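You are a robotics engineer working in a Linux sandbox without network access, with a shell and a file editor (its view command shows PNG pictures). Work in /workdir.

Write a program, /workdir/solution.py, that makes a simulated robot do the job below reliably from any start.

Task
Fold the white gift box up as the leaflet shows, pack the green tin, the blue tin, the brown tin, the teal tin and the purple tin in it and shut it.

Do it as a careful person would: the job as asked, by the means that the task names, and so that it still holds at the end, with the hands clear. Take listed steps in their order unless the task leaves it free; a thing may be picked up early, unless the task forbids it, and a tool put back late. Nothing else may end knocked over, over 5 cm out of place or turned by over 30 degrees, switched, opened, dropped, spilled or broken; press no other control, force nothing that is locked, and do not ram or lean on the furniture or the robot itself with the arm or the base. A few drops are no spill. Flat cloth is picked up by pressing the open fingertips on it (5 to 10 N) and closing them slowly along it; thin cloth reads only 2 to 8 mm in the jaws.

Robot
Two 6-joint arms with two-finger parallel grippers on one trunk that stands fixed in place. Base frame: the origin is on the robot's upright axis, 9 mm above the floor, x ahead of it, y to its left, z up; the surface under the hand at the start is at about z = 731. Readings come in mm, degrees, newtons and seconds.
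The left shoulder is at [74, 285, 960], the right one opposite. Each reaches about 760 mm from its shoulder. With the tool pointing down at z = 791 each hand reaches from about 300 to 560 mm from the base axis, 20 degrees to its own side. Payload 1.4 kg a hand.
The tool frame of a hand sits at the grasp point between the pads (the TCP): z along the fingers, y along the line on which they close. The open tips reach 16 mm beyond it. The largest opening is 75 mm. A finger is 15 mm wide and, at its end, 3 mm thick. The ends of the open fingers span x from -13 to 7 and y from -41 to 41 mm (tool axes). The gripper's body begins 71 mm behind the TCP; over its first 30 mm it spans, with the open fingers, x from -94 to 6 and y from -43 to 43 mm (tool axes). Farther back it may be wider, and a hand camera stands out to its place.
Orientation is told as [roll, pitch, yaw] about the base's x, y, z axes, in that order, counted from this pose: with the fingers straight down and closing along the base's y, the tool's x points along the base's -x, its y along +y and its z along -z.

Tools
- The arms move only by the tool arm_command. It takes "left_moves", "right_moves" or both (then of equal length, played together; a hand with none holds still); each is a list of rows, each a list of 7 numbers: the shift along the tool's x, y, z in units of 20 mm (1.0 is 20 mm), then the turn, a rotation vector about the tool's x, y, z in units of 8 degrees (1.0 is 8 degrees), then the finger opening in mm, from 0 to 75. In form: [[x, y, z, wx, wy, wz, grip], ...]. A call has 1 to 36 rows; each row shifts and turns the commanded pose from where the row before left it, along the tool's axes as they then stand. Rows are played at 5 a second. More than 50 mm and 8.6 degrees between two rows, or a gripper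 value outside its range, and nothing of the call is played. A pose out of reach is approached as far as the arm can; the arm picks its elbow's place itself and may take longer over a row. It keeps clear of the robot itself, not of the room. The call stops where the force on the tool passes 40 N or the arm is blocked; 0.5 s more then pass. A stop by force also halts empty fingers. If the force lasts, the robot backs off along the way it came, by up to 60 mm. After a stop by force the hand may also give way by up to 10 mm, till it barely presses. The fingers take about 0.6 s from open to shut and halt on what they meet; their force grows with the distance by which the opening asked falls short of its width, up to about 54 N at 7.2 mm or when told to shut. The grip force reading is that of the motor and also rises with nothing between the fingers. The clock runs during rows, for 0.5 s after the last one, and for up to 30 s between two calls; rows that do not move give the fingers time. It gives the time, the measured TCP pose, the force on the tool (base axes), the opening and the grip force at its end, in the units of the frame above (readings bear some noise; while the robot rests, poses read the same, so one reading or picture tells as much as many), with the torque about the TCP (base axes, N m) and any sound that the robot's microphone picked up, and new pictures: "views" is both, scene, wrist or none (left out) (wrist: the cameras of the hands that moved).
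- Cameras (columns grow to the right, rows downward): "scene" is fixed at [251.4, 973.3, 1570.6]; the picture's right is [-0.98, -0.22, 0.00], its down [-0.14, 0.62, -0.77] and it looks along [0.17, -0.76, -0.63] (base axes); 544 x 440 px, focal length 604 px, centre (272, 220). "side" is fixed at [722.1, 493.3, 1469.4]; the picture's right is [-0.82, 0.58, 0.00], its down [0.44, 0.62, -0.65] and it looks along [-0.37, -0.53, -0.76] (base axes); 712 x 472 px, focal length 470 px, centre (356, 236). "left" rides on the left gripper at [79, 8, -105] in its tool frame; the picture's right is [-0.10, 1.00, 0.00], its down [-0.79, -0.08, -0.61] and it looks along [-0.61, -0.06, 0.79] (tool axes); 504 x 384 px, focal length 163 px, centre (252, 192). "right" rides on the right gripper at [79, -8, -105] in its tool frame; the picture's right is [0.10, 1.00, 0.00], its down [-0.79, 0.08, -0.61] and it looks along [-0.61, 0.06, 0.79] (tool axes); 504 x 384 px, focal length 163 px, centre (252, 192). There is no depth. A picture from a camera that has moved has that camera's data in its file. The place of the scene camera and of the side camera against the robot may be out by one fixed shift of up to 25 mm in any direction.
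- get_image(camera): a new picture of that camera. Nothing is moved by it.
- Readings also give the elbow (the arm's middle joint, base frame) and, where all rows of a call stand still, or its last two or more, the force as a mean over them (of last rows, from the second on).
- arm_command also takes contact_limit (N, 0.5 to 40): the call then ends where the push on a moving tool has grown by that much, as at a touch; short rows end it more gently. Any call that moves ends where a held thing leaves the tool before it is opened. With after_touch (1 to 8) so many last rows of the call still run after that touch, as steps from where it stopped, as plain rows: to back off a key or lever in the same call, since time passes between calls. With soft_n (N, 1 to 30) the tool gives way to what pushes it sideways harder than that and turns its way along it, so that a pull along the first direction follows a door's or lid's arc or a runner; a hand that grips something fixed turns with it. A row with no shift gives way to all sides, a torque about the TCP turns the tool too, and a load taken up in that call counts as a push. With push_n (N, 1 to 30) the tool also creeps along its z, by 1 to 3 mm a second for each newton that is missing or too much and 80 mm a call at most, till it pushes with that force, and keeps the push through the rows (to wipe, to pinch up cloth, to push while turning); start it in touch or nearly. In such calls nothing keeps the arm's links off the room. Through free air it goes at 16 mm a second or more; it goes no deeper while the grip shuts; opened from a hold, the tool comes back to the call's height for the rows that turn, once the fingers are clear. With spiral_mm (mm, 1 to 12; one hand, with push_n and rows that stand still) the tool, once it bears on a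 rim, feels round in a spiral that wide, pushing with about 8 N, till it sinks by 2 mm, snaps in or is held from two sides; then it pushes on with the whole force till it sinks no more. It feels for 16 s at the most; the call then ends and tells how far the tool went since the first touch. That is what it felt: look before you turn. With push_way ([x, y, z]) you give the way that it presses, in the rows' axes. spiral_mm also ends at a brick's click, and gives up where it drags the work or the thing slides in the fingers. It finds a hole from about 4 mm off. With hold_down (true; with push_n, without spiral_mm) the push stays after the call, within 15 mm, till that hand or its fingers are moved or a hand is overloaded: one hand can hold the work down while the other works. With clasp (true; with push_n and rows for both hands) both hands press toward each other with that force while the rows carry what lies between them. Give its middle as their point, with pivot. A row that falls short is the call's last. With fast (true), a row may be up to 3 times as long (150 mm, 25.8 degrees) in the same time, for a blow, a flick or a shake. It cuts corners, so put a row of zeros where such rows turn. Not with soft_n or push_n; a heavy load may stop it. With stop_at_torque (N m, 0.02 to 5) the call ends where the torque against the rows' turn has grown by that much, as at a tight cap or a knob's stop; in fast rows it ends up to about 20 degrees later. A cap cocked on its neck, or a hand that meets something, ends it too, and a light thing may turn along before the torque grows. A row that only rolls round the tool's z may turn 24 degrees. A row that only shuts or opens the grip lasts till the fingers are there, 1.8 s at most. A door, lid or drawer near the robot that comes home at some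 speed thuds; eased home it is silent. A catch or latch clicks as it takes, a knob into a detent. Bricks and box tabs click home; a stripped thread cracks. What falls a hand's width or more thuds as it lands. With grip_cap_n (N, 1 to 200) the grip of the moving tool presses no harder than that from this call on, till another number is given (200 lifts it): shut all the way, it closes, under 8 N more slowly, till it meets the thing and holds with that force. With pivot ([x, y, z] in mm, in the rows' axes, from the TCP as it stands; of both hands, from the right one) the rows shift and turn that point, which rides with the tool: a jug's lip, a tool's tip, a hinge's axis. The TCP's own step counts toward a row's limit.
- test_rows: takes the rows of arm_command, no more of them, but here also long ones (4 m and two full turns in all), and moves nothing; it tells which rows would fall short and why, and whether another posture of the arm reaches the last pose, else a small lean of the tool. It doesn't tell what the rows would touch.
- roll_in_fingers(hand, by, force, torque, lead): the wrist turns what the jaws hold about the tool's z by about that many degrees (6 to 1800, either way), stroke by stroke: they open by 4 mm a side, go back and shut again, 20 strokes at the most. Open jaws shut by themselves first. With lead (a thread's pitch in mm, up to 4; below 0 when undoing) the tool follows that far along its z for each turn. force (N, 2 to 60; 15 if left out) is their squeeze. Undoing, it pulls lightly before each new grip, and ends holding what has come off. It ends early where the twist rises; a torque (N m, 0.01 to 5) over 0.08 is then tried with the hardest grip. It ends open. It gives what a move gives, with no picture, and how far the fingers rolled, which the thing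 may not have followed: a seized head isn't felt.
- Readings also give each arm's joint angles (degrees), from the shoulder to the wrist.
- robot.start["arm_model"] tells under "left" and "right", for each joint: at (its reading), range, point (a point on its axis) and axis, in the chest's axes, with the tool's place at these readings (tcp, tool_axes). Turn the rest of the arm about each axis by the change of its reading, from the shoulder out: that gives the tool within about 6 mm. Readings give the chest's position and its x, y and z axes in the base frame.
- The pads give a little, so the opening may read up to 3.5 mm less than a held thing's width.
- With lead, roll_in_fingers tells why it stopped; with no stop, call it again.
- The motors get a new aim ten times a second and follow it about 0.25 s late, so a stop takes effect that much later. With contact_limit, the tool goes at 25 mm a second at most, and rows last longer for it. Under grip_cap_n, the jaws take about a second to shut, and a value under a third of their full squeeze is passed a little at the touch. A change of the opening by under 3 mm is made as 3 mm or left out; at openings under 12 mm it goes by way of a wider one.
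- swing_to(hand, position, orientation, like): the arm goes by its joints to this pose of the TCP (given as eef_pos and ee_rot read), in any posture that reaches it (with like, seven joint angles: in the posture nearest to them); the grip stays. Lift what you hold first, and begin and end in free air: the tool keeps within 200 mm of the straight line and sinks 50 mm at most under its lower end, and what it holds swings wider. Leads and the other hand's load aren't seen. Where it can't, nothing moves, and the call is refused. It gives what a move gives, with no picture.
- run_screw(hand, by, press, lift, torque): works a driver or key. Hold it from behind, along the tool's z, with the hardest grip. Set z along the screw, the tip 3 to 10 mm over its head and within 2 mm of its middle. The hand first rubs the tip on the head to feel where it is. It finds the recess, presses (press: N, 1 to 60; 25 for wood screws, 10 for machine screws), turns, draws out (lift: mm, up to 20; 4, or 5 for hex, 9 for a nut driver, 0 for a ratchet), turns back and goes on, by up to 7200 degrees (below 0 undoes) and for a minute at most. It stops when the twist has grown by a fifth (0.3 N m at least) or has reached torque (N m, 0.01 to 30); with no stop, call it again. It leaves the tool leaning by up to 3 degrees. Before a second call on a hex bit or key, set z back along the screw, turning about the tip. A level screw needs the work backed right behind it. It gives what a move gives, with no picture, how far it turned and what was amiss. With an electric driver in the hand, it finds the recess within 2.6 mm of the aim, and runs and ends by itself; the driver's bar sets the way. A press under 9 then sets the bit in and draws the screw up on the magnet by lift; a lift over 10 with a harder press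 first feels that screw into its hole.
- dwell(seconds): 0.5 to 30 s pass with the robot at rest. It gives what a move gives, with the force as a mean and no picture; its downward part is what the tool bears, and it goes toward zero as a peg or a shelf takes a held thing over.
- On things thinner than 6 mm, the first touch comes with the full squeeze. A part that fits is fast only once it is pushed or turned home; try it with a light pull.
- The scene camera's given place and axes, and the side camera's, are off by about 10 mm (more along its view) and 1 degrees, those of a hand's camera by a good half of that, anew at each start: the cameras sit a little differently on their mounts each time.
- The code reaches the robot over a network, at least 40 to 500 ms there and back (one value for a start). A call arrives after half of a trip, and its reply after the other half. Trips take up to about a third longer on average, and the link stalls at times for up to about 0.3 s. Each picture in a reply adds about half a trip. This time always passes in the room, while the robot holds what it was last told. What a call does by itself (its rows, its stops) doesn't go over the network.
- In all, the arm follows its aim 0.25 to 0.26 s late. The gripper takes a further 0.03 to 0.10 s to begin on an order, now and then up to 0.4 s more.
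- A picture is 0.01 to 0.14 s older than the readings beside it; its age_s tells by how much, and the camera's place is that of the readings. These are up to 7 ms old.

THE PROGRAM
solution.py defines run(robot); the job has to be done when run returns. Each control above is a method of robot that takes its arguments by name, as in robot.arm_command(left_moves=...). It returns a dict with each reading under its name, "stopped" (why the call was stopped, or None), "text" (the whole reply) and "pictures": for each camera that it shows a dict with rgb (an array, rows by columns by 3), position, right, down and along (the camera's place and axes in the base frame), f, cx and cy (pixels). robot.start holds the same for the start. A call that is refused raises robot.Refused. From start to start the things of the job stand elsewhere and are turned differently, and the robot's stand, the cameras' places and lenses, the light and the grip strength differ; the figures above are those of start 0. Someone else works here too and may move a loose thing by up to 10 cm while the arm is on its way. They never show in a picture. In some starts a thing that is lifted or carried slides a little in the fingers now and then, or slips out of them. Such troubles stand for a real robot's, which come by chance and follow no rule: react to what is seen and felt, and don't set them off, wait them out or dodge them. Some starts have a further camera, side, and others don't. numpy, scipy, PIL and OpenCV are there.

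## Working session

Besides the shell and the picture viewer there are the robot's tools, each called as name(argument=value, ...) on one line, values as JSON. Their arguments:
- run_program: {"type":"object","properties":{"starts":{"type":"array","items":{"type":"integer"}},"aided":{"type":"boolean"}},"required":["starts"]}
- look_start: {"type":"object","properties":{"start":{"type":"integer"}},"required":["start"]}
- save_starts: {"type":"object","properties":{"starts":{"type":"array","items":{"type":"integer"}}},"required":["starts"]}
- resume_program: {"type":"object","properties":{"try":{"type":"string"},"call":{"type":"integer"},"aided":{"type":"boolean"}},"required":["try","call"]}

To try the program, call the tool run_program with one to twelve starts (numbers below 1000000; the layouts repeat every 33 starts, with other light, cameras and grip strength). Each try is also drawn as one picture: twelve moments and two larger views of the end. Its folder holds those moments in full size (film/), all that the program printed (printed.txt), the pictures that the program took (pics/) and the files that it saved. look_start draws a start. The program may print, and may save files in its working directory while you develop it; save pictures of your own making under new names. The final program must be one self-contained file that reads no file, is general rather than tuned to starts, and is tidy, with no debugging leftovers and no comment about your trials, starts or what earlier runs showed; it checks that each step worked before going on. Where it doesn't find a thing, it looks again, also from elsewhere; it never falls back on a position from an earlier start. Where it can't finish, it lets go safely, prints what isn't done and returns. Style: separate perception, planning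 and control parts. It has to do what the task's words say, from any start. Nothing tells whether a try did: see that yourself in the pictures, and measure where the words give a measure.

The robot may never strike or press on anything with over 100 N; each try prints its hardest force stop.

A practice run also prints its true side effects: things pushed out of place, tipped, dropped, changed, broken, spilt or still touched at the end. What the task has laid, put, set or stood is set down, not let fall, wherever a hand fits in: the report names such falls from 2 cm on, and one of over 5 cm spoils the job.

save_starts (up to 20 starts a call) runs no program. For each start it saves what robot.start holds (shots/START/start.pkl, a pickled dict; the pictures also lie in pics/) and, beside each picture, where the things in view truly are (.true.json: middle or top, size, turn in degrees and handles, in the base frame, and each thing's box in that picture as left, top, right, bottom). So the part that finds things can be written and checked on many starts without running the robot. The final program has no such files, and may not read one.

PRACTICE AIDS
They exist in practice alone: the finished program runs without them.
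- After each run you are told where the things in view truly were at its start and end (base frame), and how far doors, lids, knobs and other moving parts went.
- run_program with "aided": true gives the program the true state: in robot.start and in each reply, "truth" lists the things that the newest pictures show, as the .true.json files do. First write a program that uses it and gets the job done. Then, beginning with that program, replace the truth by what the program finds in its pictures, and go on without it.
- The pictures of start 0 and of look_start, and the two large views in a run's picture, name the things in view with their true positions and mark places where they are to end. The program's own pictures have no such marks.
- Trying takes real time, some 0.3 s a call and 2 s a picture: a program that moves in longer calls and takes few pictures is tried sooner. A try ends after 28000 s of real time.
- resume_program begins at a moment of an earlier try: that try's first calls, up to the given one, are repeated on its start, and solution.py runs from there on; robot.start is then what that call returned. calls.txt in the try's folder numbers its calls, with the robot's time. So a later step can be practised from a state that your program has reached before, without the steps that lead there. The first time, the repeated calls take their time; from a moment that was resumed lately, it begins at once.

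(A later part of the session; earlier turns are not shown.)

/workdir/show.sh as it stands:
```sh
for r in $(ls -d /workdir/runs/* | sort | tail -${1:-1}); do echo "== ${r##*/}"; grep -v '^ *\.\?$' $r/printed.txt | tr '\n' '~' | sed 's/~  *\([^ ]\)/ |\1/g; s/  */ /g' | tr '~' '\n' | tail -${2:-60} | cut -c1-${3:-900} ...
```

```bash
cd /workdir && ./show.sh 1 80 && cat src/a_geom.py src/b_arm.py src/c_box.py
```

```text
== 075_start5
10 raising the front wall #336 |l[0 45](-0,-0,0) #339 -0.1 |r[-50 -206](0,10,25) #346 -0.4 |check #372 box[397 64 736 3] err[0 -1 -1 -0] front=51/54 rim=-1/23 inner=33/2
11 rolling the front wall over #372 |l[0 60](40,-0,0) #375 -0.0 |r[-50 -148](-0,-0,0) #382 |check #403 box[398 62 736 3] err[1 -3 -1 -0] side+=76/76 side-=83/83 front ear+=88/83 front ear-=89/82 front=54/55 rim=50/47 inner=-0/2 |l[0 60](40,-0,0) #406 -0.0 |r[50 -128](-0,20,0) #413 |check #434 box[398 63 736 3] err[1 -2 -1 -0] side+=89/88 side-=87/88 front ear+=84/90 front ear-=84/90 front=35/90 rim=52/71 inner=72/108
12 pressing the tabs home #434 |!! 441 ['heard: click, click'] |r[-50 -92](90,-0,0) #437 |check #451 box[398 63 736 3] err[1 -2 -1 -0] side+=90/89 side-=89/89 front ear+=90/90 front ear-=87/90 front=89/89 rim=82/89 inner=98/90
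13 loosening the lid #451 |r[0 35](-30,-0,12) #454 -0.5 |l[0 372](-0,15,-6) #461 -0.0 |check #487 box[398 63 736 3] err[1 -2 -1 -0] front ear-=79/90 rim=82/89 inner=100/90 lid=2/2 |r[0 35](-30,-0,12) #490 -0.1 |l[0 372](-0,42,-6) #497 -1.4 |check #519 box[398 63 736 3] err[1 -2 -1 -0] front ear-=78/90 rim=81/89 inner=100/90 lid=10/10
14 raising the back wall #519 |r[-45 -20](-60,-0,25) #522 0.4 |l[35 355](0,32,-24) #529 |check #547 box[399 62 736 3] err[2 -4 -1 -0] front ear-=78/90 rim=81/89 inner=100/90 back=40/43 lid=20/16
15 folding wing+ #547 |goal [399 37 43] [] |r[-92 -40](90,-0,0) #550 |moved #570 box[402 39 736 42] err[2 -3 -1 0] front ear-=78/90 rim=80/89 inner=100/90 |r[-45 10](-90,-0,0) #573 1.0 |l[113 205](-94,15,2) #580 |check #604 box[402 42 736 42] err[2 -1 -1 -0] front ear-=77/90 rim=79/89 inner=101/90 back=44/43 lid=13/15 wing+=95/93
16 folding wing- #604 |r[-45 10](-90,-0,12) #607 0.2 |l[-113 207](-86,7,-3) #614 |check #634 box[400 43 736 43] err[1 0 -1 0] rim=78/89 inner=102/90 back=43/42 lid=12/15 wing-=79/79
17 folding the flap #634 |goal [400 43 3] [] |r[-92 -40](90,-0,0) #637 |moved #653 box[400 43 736 3] err[1 -0 -1 0] rim=78/89 inner=102/90 |r[0 -45](-0,-0,12) #656 -0.5 |l[0 238](-0,40,33) #663 |check #689 box[400 42 736 3] err[1 -1 -1 0] rim=77/89 inner=103/90 back=40/41 lid=17/16 flap=60/66
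18 pack #689 |tins te[502 -210]e12 pu[621 -218]e12 bl[397 -235]e12 gr[274 -176]e10 br[163 -140]e106 |r[-146 -207](60,-0,0) #692 [-45 -43 3] |r[-26 -276](30,15,0) #711 [-45 47 3] |r[79 -257](45,15,0) #736 [45 -43 3]
packing the brown tin: no hand can get there
packing the brown tin: no hand can get there
packing the brown tin: no hand can get there
packing the brown tin: no hand can get there
packing the brown tin: no hand can get there
packing the brown tin: no hand can get there
packing the brown tin: no hand can get there
packing the brown tin: no hand can get there
packing the brown tin: no hand can get there
packing the brown tin: no hand can get there
packing the brown tin: no hand can get there
packing the brown tin: no hand can get there
packing the brown tin: no hand can get there
packing the brown tin: no hand can get there
packing the brown tin: no hand can get there
packing the brown tin: no hand can get there
packing the brown tin: no hand can get there
Not done from packing the brown tin on: it can't be got into the box
END 891s cpu 147s calls 828 views 150 every row is in reach
import re
from contextlib import suppress
from functools import partial
from itertools import accumulate, compress, product
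from types import SimpleNamespace

import cv2
import numpy as np
from scipy import ndimage
from scipy.spatial.transform import Rotation

HANDS = ("left", "right")
EX, EY, EZ = np.eye(3)


# ---------------------------------------------------------------------------
# Geometry
# ---------------------------------------------------------------------------

def vec(*values):
    return np.array(values, float)


def unit(v):
    v = np.asarray(v, float)
    return v / np.maximum(np.linalg.norm(v, axis=-1, keepdims=True), 1e-12)


def turn(axis, degrees):
    """Rotation matrix about an axis."""
    return Rotation.from_rotvec(unit(axis) * np.radians(degrees)).as_matrix()


def pose(rotation=None, position=(0, 0, 0)):
    result = np.eye(4)
    if rotation is not None:
        result[:3, :3] = rotation
    result[:3, 3] = position
    return result


def twist(values):
    """Pose from a shift (mm) and a rotation vector (degrees)."""
    return pose(Rotation.from_rotvec(np.radians(values[3:])).as_matrix(), values[:3])


def inverse(frame):
    return pose(frame[:3, :3].T, -frame[:3, :3].T @ frame[:3, 3])


def apply(frame, points):
    return np.asarray(points, float) @ frame[:3, :3].T + frame[:3, 3]


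def about(point, axis, degrees):
    """Rigid motion that turns about an axis through a point."""
    rotation = turn(axis, degrees)
    return pose(rotation, np.asarray(point, float) - rotation @ point)


def rotation_between(a, b):
    """Rotation vector (degrees, in a's axes) from pose a to pose b."""
    return np.degrees(Rotation.from_matrix(a[:3, :3].T @ b[:3, :3]).as_rotvec())


def blend(a, b, share):
    rotation = a[:3, :3] @ Rotation.from_rotvec(np.radians(rotation_between(a, b)) * share).as_matrix()
    return pose(rotation, a[:3, 3] + share * (b[:3, 3] - a[:3, 3]))


def heading(degrees):
    angle = np.radians(degrees)
    return np.stack([np.cos(angle), np.sin(angle), 0 * angle], -1)


def square_grid(step, reach):
    span = step * np.arange(-(reach // step), reach // step + 1.0)
    return np.stack(np.meshgrid(span, span, 0.0), -1).reshape(-1, 3)


def sin(degrees):
    return np.sin(np.radians(degrees))


def cos(degrees):
    return np.cos(np.radians(degrees))


def azimuth(v):
    return float(np.degrees(np.arctan2(v[1], v[0])))


def wrap(degrees):
    return (degrees + 180) % 360 - 180


def attitude(facing, pitch=0.0, roll=0.0):
    """Tool axes: fingers down and camera looking toward `facing`, then the
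    fingers swung forward by `pitch` and to the hand's left by `roll`."""
    return turn(EZ, facing) @ turn(EX, roll) @ turn(EY, -pitch) @ np.diag([-1.0, 1, -1])


def tool_at(point, rotation, spot=(0, 0, 16)):
    """Tool pose that puts a spot of the hand (tool axes) on a point."""
    return pose(rotation, np.asarray(point, float) - rotation @ np.asarray(spot, float))


def behind_spheres(rays, centres, radii):
    """Whether unit rays from the origin meet any of the spheres."""
    return (rays @ centres.T > np.sqrt(np.maximum((centres ** 2).sum(1) - radii ** 2, 1))).any(-1)


def steps_between(a, b, millimetres, degrees):
    """How many steps of at most that size lead from one pose to the other."""
    return int(max(1, np.ceil(np.linalg.norm(b[:3, 3] - a[:3, 3]) / millimetres),
                   np.ceil(np.linalg.norm(rotation_between(a, b)) / degrees)))


# ---------------------------------------------------------------------------
# Robot model
# ---------------------------------------------------------------------------

FINGER_END = 17.7
TIPS = (-1, 0, FINGER_END)
OPEN = 75.0


def other_hand(hand):
    return HANDS[hand == "left"]


def finger_spot(side, gap, x=0.0, z=FINGER_END):
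    """A point on the pad of the finger on the tool's +y (1) or -y (-1) side."""
    return vec(x, side * gap / 2, z)


class ArmModel:
    """Closed-form kinematics and a hull of spheres for one arm."""

    JOINTS = [0, 1, 3, 4, 5, 6]
    STIFFNESS = np.radians([80, 80, 80, 10, 10, 10])
    FLEX = vec(0.18, 0.035, 0.06, 0.35, 0.45, 0.4)
    FRICTION = vec(0.15, 0.36, 0.24, 0.22, 0.2, 0.16)
    FINGER_HULL = np.array([
        (1, 1, 10, 5), (0, 2, 1, 7), (-1, 3, -12, 8), (-15, 3, -12, 7), (-1, 6, -27, 9),
        (-16, 6, -27, 9), (-30, 5, -27, 8), (-3, 9, -44, 12), (-24, 9, -44, 12), (-46, 8, -44, 11),
        (-4, 11, -60, 14), (-30, 11, -60, 14), (-55, 11, -58, 13), (-76, 10, -58, 18)], float)
    BODY_HULL = np.array(
        [(x, y, -76, 19) for x in (-12, -45, -78) for y in (-30, 0, 30)]
        + [(-44, 0, z, 32) for z in (-100, -125, -150, -175)] + [(-82, 0, -98, 18)], float)

    def __init__(self, name, start):
        model = start["arm_model"][name]
        at = np.array(model["at"])[self.JOINTS]
        points = np.array(model["point"])[self.JOINTS] + start["chest position"]
        axes = np.array(model["axis"])[self.JOINTS]
        tool = pose(Rotation.from_matrix(np.array(model["tool_axes"]).T).as_matrix(),
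                    np.add(model["tcp"], start["chest position"]))
        self.limits = np.array(model["range"])[self.JOINTS]
        self.mirror = np.sign(axes[0, 2])
        self.base = vec(*points[0, :2], points[1, 2])
        out = heading(self.mirror * at[0])
        forearm = points[3] - points[2]
        wrist = points[5] + axes[5] * ((points[4] - points[5]) @ axes[5])
        self.shoulder = (points[1] - self.base) @ out
        self.upper = np.linalg.norm(points[2] - points[1])
        self.fore = np.linalg.norm(forearm)
        self.crank = at[1] + at[2] - np.degrees(np.arctan2(forearm @ out, forearm[2]))
        self.link = np.linalg.norm(wrist - points[3])
        self.wrist = apply(inverse(tool), wrist)
        self.camera = inverse(tool_reading(start, name)) @ camera_pose(start["pictures"][name])

    @staticmethod
    def _pitched(out, degrees):
        a = np.radians(degrees)[..., None]
        return np.sin(a) * out + np.cos(a) * EZ

    def _plane(self, q1):
        a = np.radians(self.mirror * q1)
        return (np.stack([np.cos(a), np.sin(a), 0 * a], -1), np.stack([-np.sin(a), np.cos(a), 0 * a], -1))

    def chain(self, q):
        """Tool pose, and a point on and the direction of each joint's axis."""
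        q = np.asarray(q, float)
        out, across = self._plane(q[..., 0])
        pitch = q[..., 1:4].sum(-1)
        shoulder = self.base + self.shoulder * out
        elbow = shoulder + self.upper * self._pitched(out, q[..., 1])
        knuckle = elbow + self.fore * self._pitched(out, q[..., 1] + q[..., 2] - self.crank)
        along, back = self._pitched(out, pitch), self._pitched(out, pitch + 90)
        wrist = knuckle + self.link * along
        swing = np.radians(self.mirror * (q[..., 4] - 90))[..., None]
        spin = np.radians(self.mirror * q[..., 5])[..., None]
        z = np.cos(swing) * along - np.sin(swing) * across
        x = np.cos(spin) * back + np.sin(spin) * np.cross(z, back)
        tool = np.zeros(q.shape[:-1] + (4, 4))
        tool[..., :3, :3] = np.stack([x, np.cross(z, x), z], -1)
        tool[..., :3, 3] = wrist - tool[..., :3, :3] @ self.wrist
        tool[..., 3, 3] = 1
        points = np.stack([self.base + 0 * out, shoulder, elbow, knuckle, wrist, wrist], -2)
        axes = np.stack([self.mirror * EZ + 0 * out, across, across, across, self.mirror * back, self.mirror * z], -2)
        return tool, points, axes

    def solve(self, tool):
        """Joint angles for tool poses, and how far (mm or degrees) they stay within reach."""
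        wrist = tool[..., :3, 3] + tool[..., :3, :3] @ self.wrist - self.base
        q1 = self.mirror * np.degrees(np.arctan2(wrist[..., 1], wrist[..., 0]))
        out, across = self._plane(q1)
        x, z = tool[..., :3, 0], tool[..., :3, 2]
        q5 = 90 - self.mirror * np.degrees(np.arcsin(np.clip((z * across).sum(-1), -1, 1)))
        pitch = np.degrees(np.arctan2((z * out).sum(-1), z[..., 2])) % 360
        back = self._pitched(out, pitch + 90)
        q6 = self.mirror * np.degrees(np.arctan2((x * np.cross(z, back)).sum(-1), (x * back).sum(-1)))
        knuckle = wrist - self.link * self._pitched(out, pitch) - self.shoulder * out
        span = np.linalg.norm(knuckle, axis=-1)
        bend = np.arccos(np.clip((span ** 2 - self.upper ** 2 - self.fore ** 2) / (2 * self.upper * self.fore), -1, 1))
        q2 = np.degrees(np.arctan2((knuckle * out).sum(-1), knuckle[..., 2])
                        - np.arctan2(self.fore * np.sin(bend), self.upper + self.fore * np.cos(bend)))
        q3 = np.degrees(bend) + self.crank
        q = np.stack([q1, q2, q3, pitch - q2 - q3, q5, q6], -1)
        margin = np.minimum(q - self.limits[:, 0], self.limits[:, 1] - q).min(-1)
        return q, np.minimum(margin, self.upper + self.fore - span)

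    def levers(self, q):
        """Joint torques (N m) for each newton and each N m that the fingertips exert."""
        tool, points, axes = self.chain(q)
        tips = tool[..., None, :3, 3] + FINGER_END * tool[..., None, :3, 2]
        return np.cross(axes, tips - points) / 1000, axes

    def give(self, q, force, torque):
        """How far (degrees) the joints give way when the fingertips exert a force and a torque."""
        per_force, per_torque = self.levers(q)
        return (per_force @ force + per_torque @ torque) * (1 / self.STIFFNESS + self.FLEX)

    def weight_torques(self, q):
        tool, points, axes = self.chain(q)
        _, shoulder, elbow, knuckle, wrist, _ = np.moveaxis(points, -2, 0)
        masses = [(2, 1.4, (shoulder + elbow) / 2), (3, 1.0, (elbow + knuckle) / 2),
                  (4, 0.5, wrist - 45 * axes[..., 4, :]), (5, 1.0, tool[..., :3, :] @ (-42, 0, -115, 1))]
        return sum(np.cross(centre[..., None, :] - points, axes)[..., 2] * mass * 0.00981 * (np.arange(6) < joints)
                   for joints, mass, centre in masses)

    def hand_hull(self, gap):
        """Spheres (x, y, z, radius) in tool axes: fingers, body and camera."""
        finger = self.FINGER_HULL + (0, gap / 2, 0, 0)
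        lens = self.camera[:3, 3] - 12 * self.camera[:3, 2]
        rod = [(x, lens[1] / 2, lens[2], 9) for x in np.arange(-5, lens[0] - 15, 17)]
        return np.vstack([finger, finger * (1, -1, 1, 1), self.BODY_HULL, rod, [(*lens, 19)]])

    def hull(self, tool, gap):
        """Centres and radii of spheres around the hand (first) and the arm."""
        hand = self.hand_hull(gap)
        _, points, axes = self.chain(self.solve(tool)[0])
        shoulder, elbow, knuckle, wrist = (points[..., i, :] for i in (1, 2, 3, 4))
        ahead = unit(knuckle - elbow)
        lift = np.cross(ahead, axes[..., 1, :])
        motor = -self.mirror * axes[..., 4, :]
        arm = [(wrist + 66 * motor, 41), ((wrist + knuckle) / 2 + 25 * motor, 38),
               (knuckle, 54), (elbow, 55), (elbow + 40 * lift + 31 * ahead, 82)]
        arm += [(knuckle + t * (elbow + 58 * lift - knuckle), max(34, 19 + 45 * t)) for t in np.arange(1, 6) / 6]
        arm += [(shoulder + t * (elbow - shoulder), 44) for t in (0.2, 0.4, 0.6, 0.8)]
        centres = np.einsum("...ij,kj->...ki", tool[..., :3, :3], hand[:, :3]) + tool[..., None, :3, 3]
        return (np.concatenate([centres, np.stack([c for c, _ in arm], -2)], -2),
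                np.r_[hand[:, 3], [r for _, r in arm]])


def tool_reading(reply, name):
    rotation = Rotation.from_euler("xyz", reply[name + "_ee_rot"], degrees=True).as_matrix()
    return pose(rotation @ np.diag([-1.0, 1, -1]), reply[name + "_eef_pos"])


def camera_pose(picture):
    axes = np.column_stack([picture["right"], picture["down"], picture["along"]])
    return pose(Rotation.from_matrix(axes).as_matrix(), picture["position"])


# ---------------------------------------------------------------------------
# Box model.  Box axes: origin on the bench under the middle of the floor,
# y from the front wall toward the lid, z up.
# ---------------------------------------------------------------------------

CARD = 3.0
HALF_WIDTH, HALF_DEPTH, WALL = 91.5, 96.5, 43.0
EAR_HINGE, LID_HINGE, FLAP_HINGE, WING_HINGE = 93.3, 139.5, 322.7, 87.7


class Panel:
    """A stiff piece of the blank. Its outline runs anticlockwise as it lies flat;
    the last edge (last corner to first) is the crease that joins it to its parent."""

    def __init__(self, parent, outline, free_edges):
        self.parent = parent
        self.outline = np.array([(x, y, CARD / 2) for x, y in outline])
        self.free_edges = free_edges
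        self.hinge = (self.outline[0] + self.outline[-1]) / 2
        self.axis = unit(self.outline[0] - self.outline[-1])

    def mirrored(self, parent):
        last = len(self.outline) - 2
        return Panel(parent, [(-x, y) for x, y, _ in self.outline[::-1]], [last - i for i in self.free_edges])


def both_halves(half):
    return half + [(-x, y) for x, y in half[::-1]]


def cut_blank():
    side = Panel("floor", [(91.5, -93.3), (135, -93.3), (135, 93.3), (91.5, 93.3)], [1])
    front_ear = Panel("side+", [(95.2, -93.3), (95.2, -149.3), (123, -149.3), (133.4, -129.5), (133.4, -93.3)], [0, 1, 2, 3])
    back_ear = Panel("side+", [(133.4, 93.3), (133.4, 124), (123.3, 144), (95.2, 144), (95.2, 93.3)], [0, 1, 2, 3])
    wing = Panel("lid", [(87.7, 145), (102, 152.5), (113, 165), (123.3, 184), (123.3, 304), (87.7, 319)], [0, 1, 2, 3, 4])
    return {
        "floor": Panel(None, both_halves([(91.5, -96.5), (91.5, 96.5)]), []),
        "side+": side, "side-": side.mirrored("floor"),
        "front ear+": front_ear, "front ear-": front_ear.mirrored("side-"),
        "back ear+": back_ear, "back ear-": back_ear.mirrored("side-"),
        "front": Panel("floor", both_halves([(-93.3, -96.5), (-93.3, -139.5)]), [0, 2]),
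        "rim": Panel("front", both_halves([(-89.5, -139.5), (-89.5, -146.3)]), [0, 2]),
        "inner": Panel("rim", both_halves([(-89.5, -146.3), (-87.3, -187), (-68, -187), (-66, -190.3), (-35, -190.3),
                                           (-33, -187)]), [0, 1, 3, 5, 7, 9, 10]),
        "back": Panel("floor", both_halves([(91.5, 96.5), (91.5, 139.5)]), [0, 2]),
        "lid": Panel("back", both_halves([(87.7, 139.5), (87.7, 322.7)]), []),
        "wing+": wing, "wing-": wing.mirrored("lid"),
        "flap": Panel("lid", both_halves([(83, 322.7), (71, 358)]), [0, 1, 2]),
    }


PANELS = cut_blank()
CREASES = [name for name in PANELS if name != "floor"]
SLOTS = [(-69, -32, -92.2, -87.8), (32, 69, -92.2, -87.8)]


def panel_frames(angles):
    """Where each panel of the flat blank has gone, given the crease angles."""
    frames = {"floor": np.eye(4)}
    for name in CREASES:
        panel = PANELS[name]
        frames[name] = frames[panel.parent] @ about(panel.hinge, panel.axis, angles.get(name, 0.0))
    return frames
```

```bash
cd /workdir && cat src/d_see.py
```

```text
# ---------------------------------------------------------------------------
# Perception
# ---------------------------------------------------------------------------

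class View:
    """One picture with its lens and the arm readings that go with it."""

    def __init__(self, name, picture, joints, gaps):
        self.name, self.joints, self.gaps = name, joints, gaps
        self.rgb = np.asarray(picture["rgb"], np.uint8)
        self.stated = camera_pose(picture)
        self.focal = picture["f"]
        self.centre = vec(picture["cx"], picture["cy"]) - 0.5
        self.grey = cv2.GaussianBlur(self.rgb.astype(np.float32) @ np.float32([0.55, 0.4, 0.05]), (0, 0), 0.7)
        self.slopes = np.dstack(np.gradient(np.log(self.grey + 15))[::-1])
        self.colour = cv2.GaussianBlur(self.rgb.astype(np.float32), (0, 0), 1.0) + 5
        self.paleness = np.log(self.grey + 15) / 2 - 3 * coolness(self.colour)

    def edge_strength(self, pixels, normals, reach):
        """0 to 1: how plainly an edge with that normal runs within `reach` of each pixel."""
        if not len(pixels):
            return np.zeros(0)
        offsets = np.arange(-reach - 1, reach + 2)
        slopes = sample(self.slopes, pixels[:, None] + offsets[:, None] * normals[:, None])
        across = np.abs((slopes * normals[:, None]).sum(-1))
        along = np.abs((slopes * (normals[:, None, ::-1] * (1, -1))).sum(-1))
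        plain = np.maximum(0, across - 2 * along) ** 2
        return (plain / (plain + 0.02 ** 2) * (1 - 0.5 * (offsets / (reach + 1)) ** 2)).max(1)

    def project(self, points):
        return self.centre + self.focal * points[..., :2] / np.maximum(points[..., 2:], 1.0)

    def rays(self, pixels):
        flat = (np.asarray(pixels, float) - self.centre) / self.focal
        return np.concatenate([flat, np.ones_like(flat[..., :1])], -1)

    def shows(self, points, border=3):
        pixels = self.project(points)
        size = self.grey.shape[::-1]
        return (points[..., 2] > 15) & ((pixels > border) & (pixels < np.subtract(size, border + 1))).all(-1)

    def normal_rates(self, points, normals):
        """Pixels moved along each picture normal per mm that a point moves (camera axes)."""
        depth = points[:, 2:]
        return self.focal / depth * np.c_[normals, -(normals * points[:, :2] / depth).sum(1)]


def coolness(colours):
    """Above zero for the blue and green of the bench tops, about zero for card."""
    cool, red = colours[..., 1:].max(-1), colours[..., 0]
    return (cool - red) / (cool + red)


def masked(image, hidden):
    """The image with no value where it is hidden, nor from its border on."""
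    return np.pad(np.where(hidden, np.nan, image)[1:-1, 1:-1], 1, constant_values=np.nan).astype(np.float32)


def sample(image, pixels):
    count = pixels.size // 2
    rows = np.resize(np.clip(pixels, -1e4, 1e4).astype(np.float32), (count // 512 + 1, 512, 2))
    values = cv2.remap(image, rows, None, cv2.INTER_LINEAR, borderMode=cv2.BORDER_REPLICATE)
    return values.reshape(-1, *image.shape[2:])[:count].reshape(pixels.shape[:-1] + image.shape[2:])


def nearest_steps(grey, pixels, normals, spread, either_way):
    """Offset along each normal of the likeliest step from bright to dark, and its contrast."""
    reach = int(min(30, np.ceil(2.5 * spread.max()))) + 2
    offsets = np.arange(-reach - 2, reach + 3)
    along = np.c_[-normals[:, 1], normals[:, 0]][:, None]
    line = pixels[:, None] + offsets[:, None] * normals[:, None]
    profile = sum(sample(grey, line + shift * along) for shift in (-1.5, 0, 1.5)) / 3
    drop = profile[:, :-2] - profile[:, 2:]
    drop = np.where(either_way[:, None], np.abs(drop), drop)
    before, here, after = drop[:, :-2], drop[:, 1:-1], drop[:, 2:]
    contrast = np.maximum(here, 0) / (np.maximum(profile[:, :-4], profile[:, 4:]) + 15)
    merit = np.sqrt(np.minimum(contrast, 0.3)) * np.exp(-0.5 * (offsets[2:-2] / (1.5 * spread[:, None] + 1)) ** 2)
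    rows, best = np.arange(len(pixels)), np.argmax(merit * (here >= before) * (here >= after), 1)
    a, b, c = before[rows, best], here[rows, best], after[rows, best]
    return offsets[best + 2] + np.clip(0.5 * (a - c) / (a - 2 * b + c - 1e-6), -1, 1), contrast[rows, best]


def robust_step(rates, misses, weights, tolerance, prior_information, current):
    """One Gauss-Newton step that lets outliers fade; gives the step and the information."""
    step = np.zeros(len(current))
    for widen in (2.0, 1.4, 1.0, 1.0):
        fade = 1 / (1 + ((misses - rates @ step) / (widen * tolerance)) ** 2) ** 2
        weighted = rates.T * (weights * fade)
        information = weighted @ rates + prior_information
        step = np.linalg.solve(information, weighted @ misses - prior_information @ current)
    return step, information


class BoxEdges:
    """Points along the cut edges and creases of the blank, and which of them a camera sees."""

    SPACING, GRID, CORNER = 5.0, 2.0, vec(-140, -195)

    def __init__(self):
        self.names = list(PANELS)
        rows = []
        for index, panel in enumerate(PANELS.values()):
            for edge in panel.free_edges:
                rows += self._along(panel.outline[edge], panel.outline[edge + 1], index, False)
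            if panel.parent:
                rows += self._along(panel.outline[-1], panel.outline[0], index, True)
        for x0, x1, y0, y1 in SLOTS:
            rows += self._along(vec(x1 - 2, y0, CARD / 2), vec(x0 + 2, y0, CARD / 2), 0, False)
            rows += self._along(vec(x0 + 2, y1, CARD / 2), vec(x1 - 2, y1, CARD / 2), 0, False)
        self.points, self.outward, self.panel, self.crease = (np.array(column) for column in zip(*rows))
        self.parent = np.array([self.names.index(p.parent or "floor") for p in PANELS.values()])
        self.carries = np.eye(len(self.names), dtype=bool)
        for index in range(1, len(self.names)):
            self.carries[index] |= self.carries[self.parent[index]]
        self.labels = np.full((int(560 * self.GRID), int(280 * self.GRID)), 255, np.uint8)
        for index, panel in enumerate(PANELS.values()):
            cv2.fillPoly(self.labels, [self._cells(panel.outline)], index)
        for x0, x1, y0, y1 in SLOTS:
            cv2.fillPoly(self.labels, [self._cells(np.array([(x0, y0), (x1, y0), (x1, y1), (x0, y1)]))], 255)

    def _along(self, a, b, index, crease):
        count = max(1, round(np.linalg.norm(b - a) / self.SPACING))
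        return [(a + (k + 0.5) / count * (b - a), np.cross(unit(b - a), EZ), index, crease) for k in range(count)]

    def _cells(self, points):
        cells = np.round((points[..., :2] - self.CORNER) * self.GRID)
        return np.clip(cells, 0, np.subtract(self.labels.shape[::-1], 1)).astype(np.int32)

    def hanging_on(self, creases):
        return self.carries[self.panel][:, [self.names.index(name) for name in creases]].any(1)

    def covers(self, points):
        """Whether points (box axes) lie under the flat blank."""
        cells = self._cells(points)
        return self.labels[cells[..., 1], cells[..., 0]] < 255

    def hits(self, frames, eye, points):
        """For each panel and ray from the eye through a point: how far behind the point they meet."""
        rays = unit(points - eye)
        origins = np.einsum("pji,pj->pi", frames[:, :3, :3], eye - frames[:, :3, 3])
        local = rays @ frames[:, :3, :3]
        depth = (CARD / 2 - origins[:, 2:]) / np.where(np.abs(local[..., 2]) < 1e-6, 1e-6, local[..., 2])
        cells = self._cells(origins[:, None] + depth[..., None] * local)
        met = (self.labels[cells[..., 1], cells[..., 0]] == np.arange(len(frames))[:, None]) & (depth > 0)
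        return np.where(met, depth - np.linalg.norm(points - eye, axis=1), np.inf)

    def visible(self, frames, eye, chosen=slice(None)):
        """Index, place and outward direction of the points in sight; the card's half thickness
        as a vector where its cut face shows; and whether more card lies behind them."""
        index = np.arange(len(self.points))[chosen]
        panel, crease = self.panel[index], self.crease[index]
        own, parent = frames[panel], frames[self.parent[panel]]
        points = np.einsum("nij,nj->ni", own[:, :3, :3], self.points[index]) + own[:, :3, 3]
        outward = np.einsum("nij,nj->ni", own[:, :3, :3], self.outward[index])
        face, parent_face = own[:, :3, 2], parent[:, :3, 2]
        to_eye = unit(eye - points)
        facing, parent_facing = (face * to_eye).sum(1), (parent_face * to_eye).sum(1)
        aside = unit(np.cross(np.cross(face, outward), to_eye))
        aside *= np.sign((aside * outward).sum(1))[:, None]
        cut_shows = ((outward * to_eye).sum(1) > 0) & ~crease
        ridge = crease & (facing * parent_facing < 0)
        near = np.sign(facing)[:, None] * face * CARD / 2
        bend = (face * parent_face).sum(1)
        corner = (near + np.sign(parent_facing)[:, None] * parent_face * CARD / 2) / np.maximum(1 + bend, 0.7)[:, None]
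        points = points + np.where(ridge[:, None], aside * CARD * 0.43,
                                   np.where(crease[:, None], corner, near * ~cut_shows[:, None]))
        depth = self.hits(frames, eye, points + aside * np.where(cut_shows, 2.5, 1.2)[:, None])
        columns = np.arange(len(index))
        depth[panel, columns] = np.inf
        depth[self.parent[panel[crease]], columns[crease]] = np.inf
        depth = depth.min(0)
        keep = (depth > np.where(crease, -1, 4)) & ~(crease & (bend > 0.9))
        on_card = np.isfinite(depth) | (crease & ~ridge)
        return index[keep], points[keep], aside[keep], (near * cut_shows[:, None])[keep], on_card[keep]


class Estimator:
    """A Kalman filter over the box's place and creases and the errors of the arms and cameras,
    fed by the edges of the box in the pictures."""

    PLAY = vec(0.2, 0.15, 0.25, 0.6, 0.5, 0.4)
    ROCK = vec(0.3, 0.15, 0.15)
    FINGER_OUTLINE = np.array([(7.1, 23.4, -57), (7, 21.6, -49.2), (6.6, 6.4, -12), (6.3, 1.8, 14.6),
                               (6.3, 0, 14.6), (-7.6, 0, 14.6), (-17.6, 0, 4), (-39.4, 0, -30)])

    def __init__(self, arms):
        self.arms, self.edges = arms, BoxEdges()
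        self.blocks, means, spreads = {}, [], []
        parts = [("place", np.zeros(4), np.ones(4)), ("rock", np.zeros(3), self.ROCK),
                 ("angles", np.zeros(len(CREASES)), np.full(len(CREASES), 0.05))]
        for name in HANDS:
            parts += [((name, "offset"), np.zeros(6), vec(1.3, 0.8, 0.9, 2.3, 2.3, 1.5)),
                      ((name, "sag"), vec(0, 0.03, 0.15, 0.3, 0.3, 0), vec(0.01, 0.06, 0.15, 0.3, 0.4, 0.01)),
                      ((name, "play"), np.zeros(6), self.PLAY),
                      ((name, "slack"), np.zeros(3), np.full(3, 2.0)),
                      ((name, "mount"), np.zeros(6), vec(3, 3, 6, 0.45, 0.45, 0.45))]
        parts += [((name, "mount"), np.zeros(6), vec(13, 13, 18, 0.8, 0.8, 0.8)) for name in ("scene", "side")]
        for key, mean, spread in parts:
            self.blocks[key] = np.arange(len(means), len(means) + len(mean))
            means += list(mean)
            spreads += list(spread)
        self.state, self.covariance = np.array(means), np.diag(np.square(spreads))
        self.clutter = np.zeros((0, 4))

    def part(self, key, state=None):
        return (self.state if state is None else state)[self.blocks[key]]

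    def reset(self, indices, values, spreads):
        self.covariance[indices, :] = self.covariance[:, indices] = 0
        self.covariance[indices, indices] = np.square(spreads)
        self.state[indices] = values

    def box(self, state=None):
        """The box's axes as it lies flat on the bench."""
        x, y, z, yaw = self.part("place", state)
        return pose(turn(EZ, yaw), (x, y, z))

    def angles(self):
        return dict(zip(CREASES, self.part("angles")))

    def angle_spread(self, name):
        index = self.blocks["angles"][CREASES.index(name)]
        return np.sqrt(self.covariance[index, index])

    def expect_angle(self, name, degrees, spread):
        self.reset(self.blocks["angles"][CREASES.index(name)], degrees, spread)

    def expect_shift(self, millimetres, degrees, box=None):
        indices = self.blocks["place"][[0, 1, 3]]
        self.covariance[indices, indices] += np.square([millimetres, millimetres, degrees])
        if box is not None:
            self.state[indices] = box[0, 3], box[1, 3], azimuth(box[:3, 0])

    def arm_moved(self, name, joint_travel):
        indices = self.blocks[name, "play"]
        kept = 0.9 * np.exp(-joint_travel / 40)
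        self.state[indices] *= kept
        self.covariance[indices, :] *= kept
        self.covariance[:, indices] *= kept
        self.covariance[indices, indices] += (1 - kept ** 2) * self.PLAY ** 2

    def joint_error(self, name, joints, state=None):
        return (self.part((name, "offset"), state) + self.part((name, "play"), state)
                + self.part((name, "sag"), state) * self.arms[name].weight_torques(joints))

    def tool(self, name, joints, state=None):
        """Where a tool truly is at these joint readings."""
        tool = self.arms[name].chain(joints + self.joint_error(name, joints, state))[0]
        return tool @ pose(None, self.part((name, "slack"), state))

    def readings_for(self, name, tool):
        """The joint readings at which a tool truly stands at this pose."""
        joints = self.arms[name].solve(tool @ pose(None, -self.part((name, "slack"))))[0]
        return joints - self.joint_error(name, joints)

    def mount(self, name, state=None):
        return self.arms[name].camera @ twist(self.part((name, "mount"), state))

    def camera(self, view, state=None):
        if view.name in HANDS:
            return self.tool(view.name, view.joints[view.name], state) @ self.mount(view.name, state)
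        return view.stated @ twist(self.part((view.name, "mount"), state))

    def _camera_in_box(self, view, state=None):
        return inverse(self.box(state) @ twist(np.r_[0, 0, self.part("rock", state), 0])) @ self.camera(view, state)

    def hidden(self, view, by_tins=True):
        """Mask of the pixels that the robot or a tin covers."""
        mask = np.zeros(view.grey.shape, np.uint8)
        to_camera = inverse(self.camera(view))
        spheres = [self.clutter] * by_tins
        for name in HANDS:
            if name == view.name:
                mask |= self._own_hand(view)
            else:
                centres, radii = self.arms[name].hull(self.tool(name, view.joints[name]), view.gaps[name])
                spheres.append(np.c_[centres, radii + 5])
        spheres = np.vstack(spheres)
        centres = apply(to_camera, spheres[:, :3])
        rows, columns = mask.shape
        rays = unit(view.rays(np.stack(np.meshgrid(np.arange(2, columns, 4), np.arange(2, rows, 4)), -1)))
        covered = behind_spheres(rays, centres, spheres[:, 3]).astype(np.uint8)
        return mask | cv2.resize(covered, (columns, rows), interpolation=cv2.INTER_NEAREST)

    def _own_hand(self, view):
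        mask = np.zeros(view.grey.shape, np.uint8)
        opening = (0, view.gaps[view.name] / 2, 0)
        tip = np.array([(7, 0, 16), (-8, 0, 16), (7, 2, 16), (7, 7, -12), (7, 0, -12), (-30, 0, -12)]) + opening
        root = np.array([(7, 7, -12), (-30, 0, -12), (7, 23, -49), (7, 25, -62), (7, 0, -62),
                         (-85, 0, -52), (-85, 24, -66)]) + opening
        body = np.array([(x, y, z) for x in (7, -94) for y in (-45, 45) for z in (-58, -85)]
                        + [(-15, y, -150) for y in (-30, 30)])
        for piece in (tip, root, tip * (1, -1, 1), root * (1, -1, 1), body):
            pixels = view.project(apply(inverse(self.mount(view.name)), piece))
            cv2.fillConvexPoly(mask, cv2.convexHull(pixels.astype(np.int32)), 1)
        return cv2.dilate(mask, np.ones((9, 9), np.uint8))

    def see_fingers(self, view):
        """Find how a hand's camera sits on its mount from the outline of its fingers."""
        points, along = [], []
        for edge, count in enumerate((5, 12, 12, 2, 0, 6, 8)):
            a, b = self.FINGER_OUTLINE[edge:edge + 2] + (0, view.gaps[view.name] / 2, 0)
            points += [a + (k + 0.5) / count * (b - a) for k in range(count)]
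            along += [unit(b - a)] * count
        points = np.vstack([points, np.multiply(points, (1, -1, 1))])
        along = np.vstack([along, np.multiply(along, (-1, 1, -1))])
        indices = self.blocks[view.name, "mount"]
        prior = self.covariance[np.ix_(indices, indices)] + np.diag(np.square([0.2, 0.2, 0.4, 0.03, 0.03, 0.1]))
        change = np.zeros(6)
        for spread in (6, 4, 3, 2, 1.2, 0.8, 0.6):
            to_camera = inverse(self.mount(view.name) @ twist(change))
            local = apply(to_camera, points)
            pixels = view.project(local)
            normals = unit(view.project(apply(to_camera, points + 0.1 * along)) - pixels)[:, ::-1] * (1, -1)
            misses, contrast = nearest_steps(view.grey, pixels, normals, np.full(len(pixels), spread),
                                             np.zeros(len(pixels), bool))
            rate = view.normal_rates(local, normals)
            step, information = robust_step(-np.c_[rate, np.radians(np.cross(local, rate))], misses,
                                            (contrast > 0.08) / spread ** 2, spread, np.linalg.inv(prior), change)
            change += step
        quality = np.mean((np.abs(misses) < 1) & (contrast > 0.08))
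        if quality > 0.6:
            self._absorb(np.eye(len(self.state))[indices], prior, change, information)
        return quality

    def feel(self, name, joints, spot, height):
        """Take in that the fingertip at a spot of a hand bears on something of that height; gives how far off that was."""
        corners = [(x, spot[1] + y, FINGER_END) for x in (-7.5, 7.5) for y in (-2, 2)]

        def above(state):
            return apply(inverse(self.box(state)) @ self.tool(name, joints, state), corners)[:, 2].min() - height

        miss, noise = above(self.state), 0.7 ** 2
        rates = np.array([[above(self.state + 0.01 * row) - miss for row in np.eye(len(self.state))]]) / 0.01
        prior = rates @ self.covariance @ rates.T
        if abs(miss) < 13:
            self._absorb(rates, prior, -miss * prior[0] / (prior[0] + noise), 1 / prior + 1 / noise)
        return miss

    def _absorb(self, rates, prior, change, information):
        gain = self.covariance @ rates.T @ np.linalg.inv(prior)
        self.state += gain @ change
        self.covariance -= gain @ (prior - np.linalg.inv(information)) @ gain.T
        self.covariance = (self.covariance + self.covariance.T) / 2

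    def _view_rates(self, view, camera):
        """How the camera's pose against the box, and the creases, follow from the state."""
        rates = np.zeros((6 + len(CREASES), len(self.state)))
        rates[6:, self.blocks["angles"]] = np.eye(len(CREASES))
        for key, indices in self.blocks.items():
            if key in ("place", "rock") or key[0] == view.name:
                for index in indices:
                    state = self.state.copy()
                    state[index] += 0.01
                    moved = self._camera_in_box(view, state)
                    rates[:6, index] = np.r_[apply(inverse(camera), moved[:3, 3]), rotation_between(camera, moved)] / 0.01
        return rates

    def _outline(self, view, hidden, camera, angles, chosen=slice(None)):
        """The box's edge points in a picture, as the model has them."""
        frames = np.array(list(panel_frames(dict(zip(CREASES, angles))).values()))
        index, points, aside, thickness, on_card = self.edges.visible(frames, camera[:3, 3], chosen)
        to_camera = inverse(camera)
        keep = view.shows(apply(to_camera, points))
        cells = np.round(view.project(apply(to_camera, points[keep]))).astype(int)
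        keep[keep] = hidden[cells[:, 1], cells[:, 0]] == 0
        local = apply(to_camera, points[keep])
        normals = unit((aside[keep] @ camera[:3, :3])[:, :2])
        rate = view.normal_rates(local, normals)
        return SimpleNamespace(frames=frames, panel=self.edges.panel[index[keep]], points=points[keep], local=local,
                               pixels=view.project(local), normals=normals, rate=rate, on_card=on_card[keep],
                               crease=self.edges.crease[index[keep]],
                               band=np.abs((rate * (thickness[keep] @ camera[:3, :3])).sum(1)))

    def _outline_rates(self, outline, camera):
        columns = [-outline.rate, -np.radians(np.cross(outline.local, outline.rate))]
        rate = outline.rate @ camera[:3, :3].T
        for index, name in enumerate(CREASES, 1):
            frame, panel = outline.frames[index], PANELS[name]
            motion = np.cross(frame[:3, :3] @ panel.axis, outline.points - apply(frame, panel.hinge))
            columns.append(np.radians((motion * rate).sum(1)) * self.edges.carries[outline.panel, index])
        return np.column_stack(columns)

    def rate_angles(self, view, trials):
        """How well a picture bears out each trial, a dict of angles for some of the creases."""
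        hidden, camera, angles, chosen = self.hidden(view), view.in_box, self.angles(), self.edges.hanging_on(trials[0])
        scores = []
        for trial in trials:
            outline = self._outline(view, hidden, camera, {**angles, **trial}.values(), chosen)
            strength = view.edge_strength(outline.pixels, outline.normals, 2)
            scores.append(np.sum((strength - 0.4) * np.where(outline.crease, 0.4, 1)))
        return np.array(scores)

    def search(self, view, millimetres, degrees, without=()):
        """The slide of the box over the bench that best fits its silhouette to a picture, and how well."""
        camera, hidden = self._camera_in_box(view), self.hidden(view)
        frames = np.array(list(panel_frames(self.angles()).values()))
        _, points, aside, _, on_card = self.edges.visible(frames, camera[:3, 3], ~self.edges.hanging_on(without))
        points, aside = points[~on_card][::2], aside[~on_card][::2]
        if len(points) < 10:
            return 0.0, np.eye(4)
        paleness = masked(view.paleness, hidden)
        best = (0.0, np.eye(4))
        for step, reach, swing in ((12, millimetres, degrees), (4, 16, 4)):
            pairs = np.array([points - step * aside, points + step * aside])
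            shifts = square_grid(step, reach)
            around, best = best[1], (-1.0, best[1])
            for yaw in np.arange(-swing, swing + 0.1, step / 4):
                to_camera = inverse(camera) @ around
                local = apply(to_camera @ pose(turn(EZ, yaw)), pairs) + (shifts @ to_camera[:3, :3].T)[:, None, None]
                values = sample(paleness, view.project(local.astype(np.float32)))
                scores = np.nansum(np.clip((values[:, 0] - values[:, 1]) / 0.5, 0, 1) - 0.35, 1) / len(points)
                if scores.max() > best[0]:
                    best = (scores.max(), around @ pose(turn(EZ, yaw), shifts[scores.argmax()]))
        return best

    def see_box(self, view, slide=None, without=()):
        """Fit the box, but for what hangs on some creases, to a picture and take the result in, beginning
        where a search has found it if there was one. Gives the share of edges that fit."""
        hidden, start = self.hidden(view), self._camera_in_box(view)
        view.in_box, rates = start, self._view_rates(view, start)
        noise = np.r_[0.4, 0.4, 0.6, 0.1, 0.1, 0.1, np.minimum(1.0, [self.angle_spread(n) for n in CREASES])]
        prior = rates @ self.covariance @ rates.T + np.diag(noise ** 2)
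        first = start if slide is None else inverse(slide) @ start
        change = np.r_[apply(inverse(start), first[:3, 3]), rotation_between(start, first), np.zeros(len(CREASES))]
        for narrowing in (1.0, 0.7, 0.45, 0.28, 0.15, 0.07, 0.03, 0.0):
            camera = start @ twist(change[:6])
            outline = self._outline(view, hidden, camera, self.part("angles") + change[6:], ~self.edges.hanging_on(without))
            if len(outline.pixels) < 25:
                return 0.0
            slopes = self._outline_rates(outline, camera)
            spread = narrowing * np.minimum(np.sqrt(((slopes @ prior) * slopes).sum(1)), 14 if slide is None else 5)
            spread += 0.6 + 0.4 * outline.band
            misses, contrast = nearest_steps(view.grey, outline.pixels, outline.normals, spread, outline.on_card)
            misses -= 0.6 * np.clip(misses, -outline.band, outline.band)
            trust = np.clip(contrast / np.where(outline.on_card, 0.06, 0.12) - 0.3, 0, 1) / (1 + outline.on_card)
            step, information = robust_step(slopes, misses, 0.5 * trust / spread ** 2, spread,
                                            np.linalg.inv(prior), change)
            change += step
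        fits = (np.abs(misses) < 1.2 + 0.4 * outline.band) & (trust > 0.1)
        quality = np.average(fits, weights=np.where(outline.on_card, 0.2, 1))
        self.last = (view, hidden, outline, fits)  # DEV
        if quality > 0.45:
            self._absorb(rates, prior, change, information)
            view.in_box = start @ twist(change[:6])
        return quality
```

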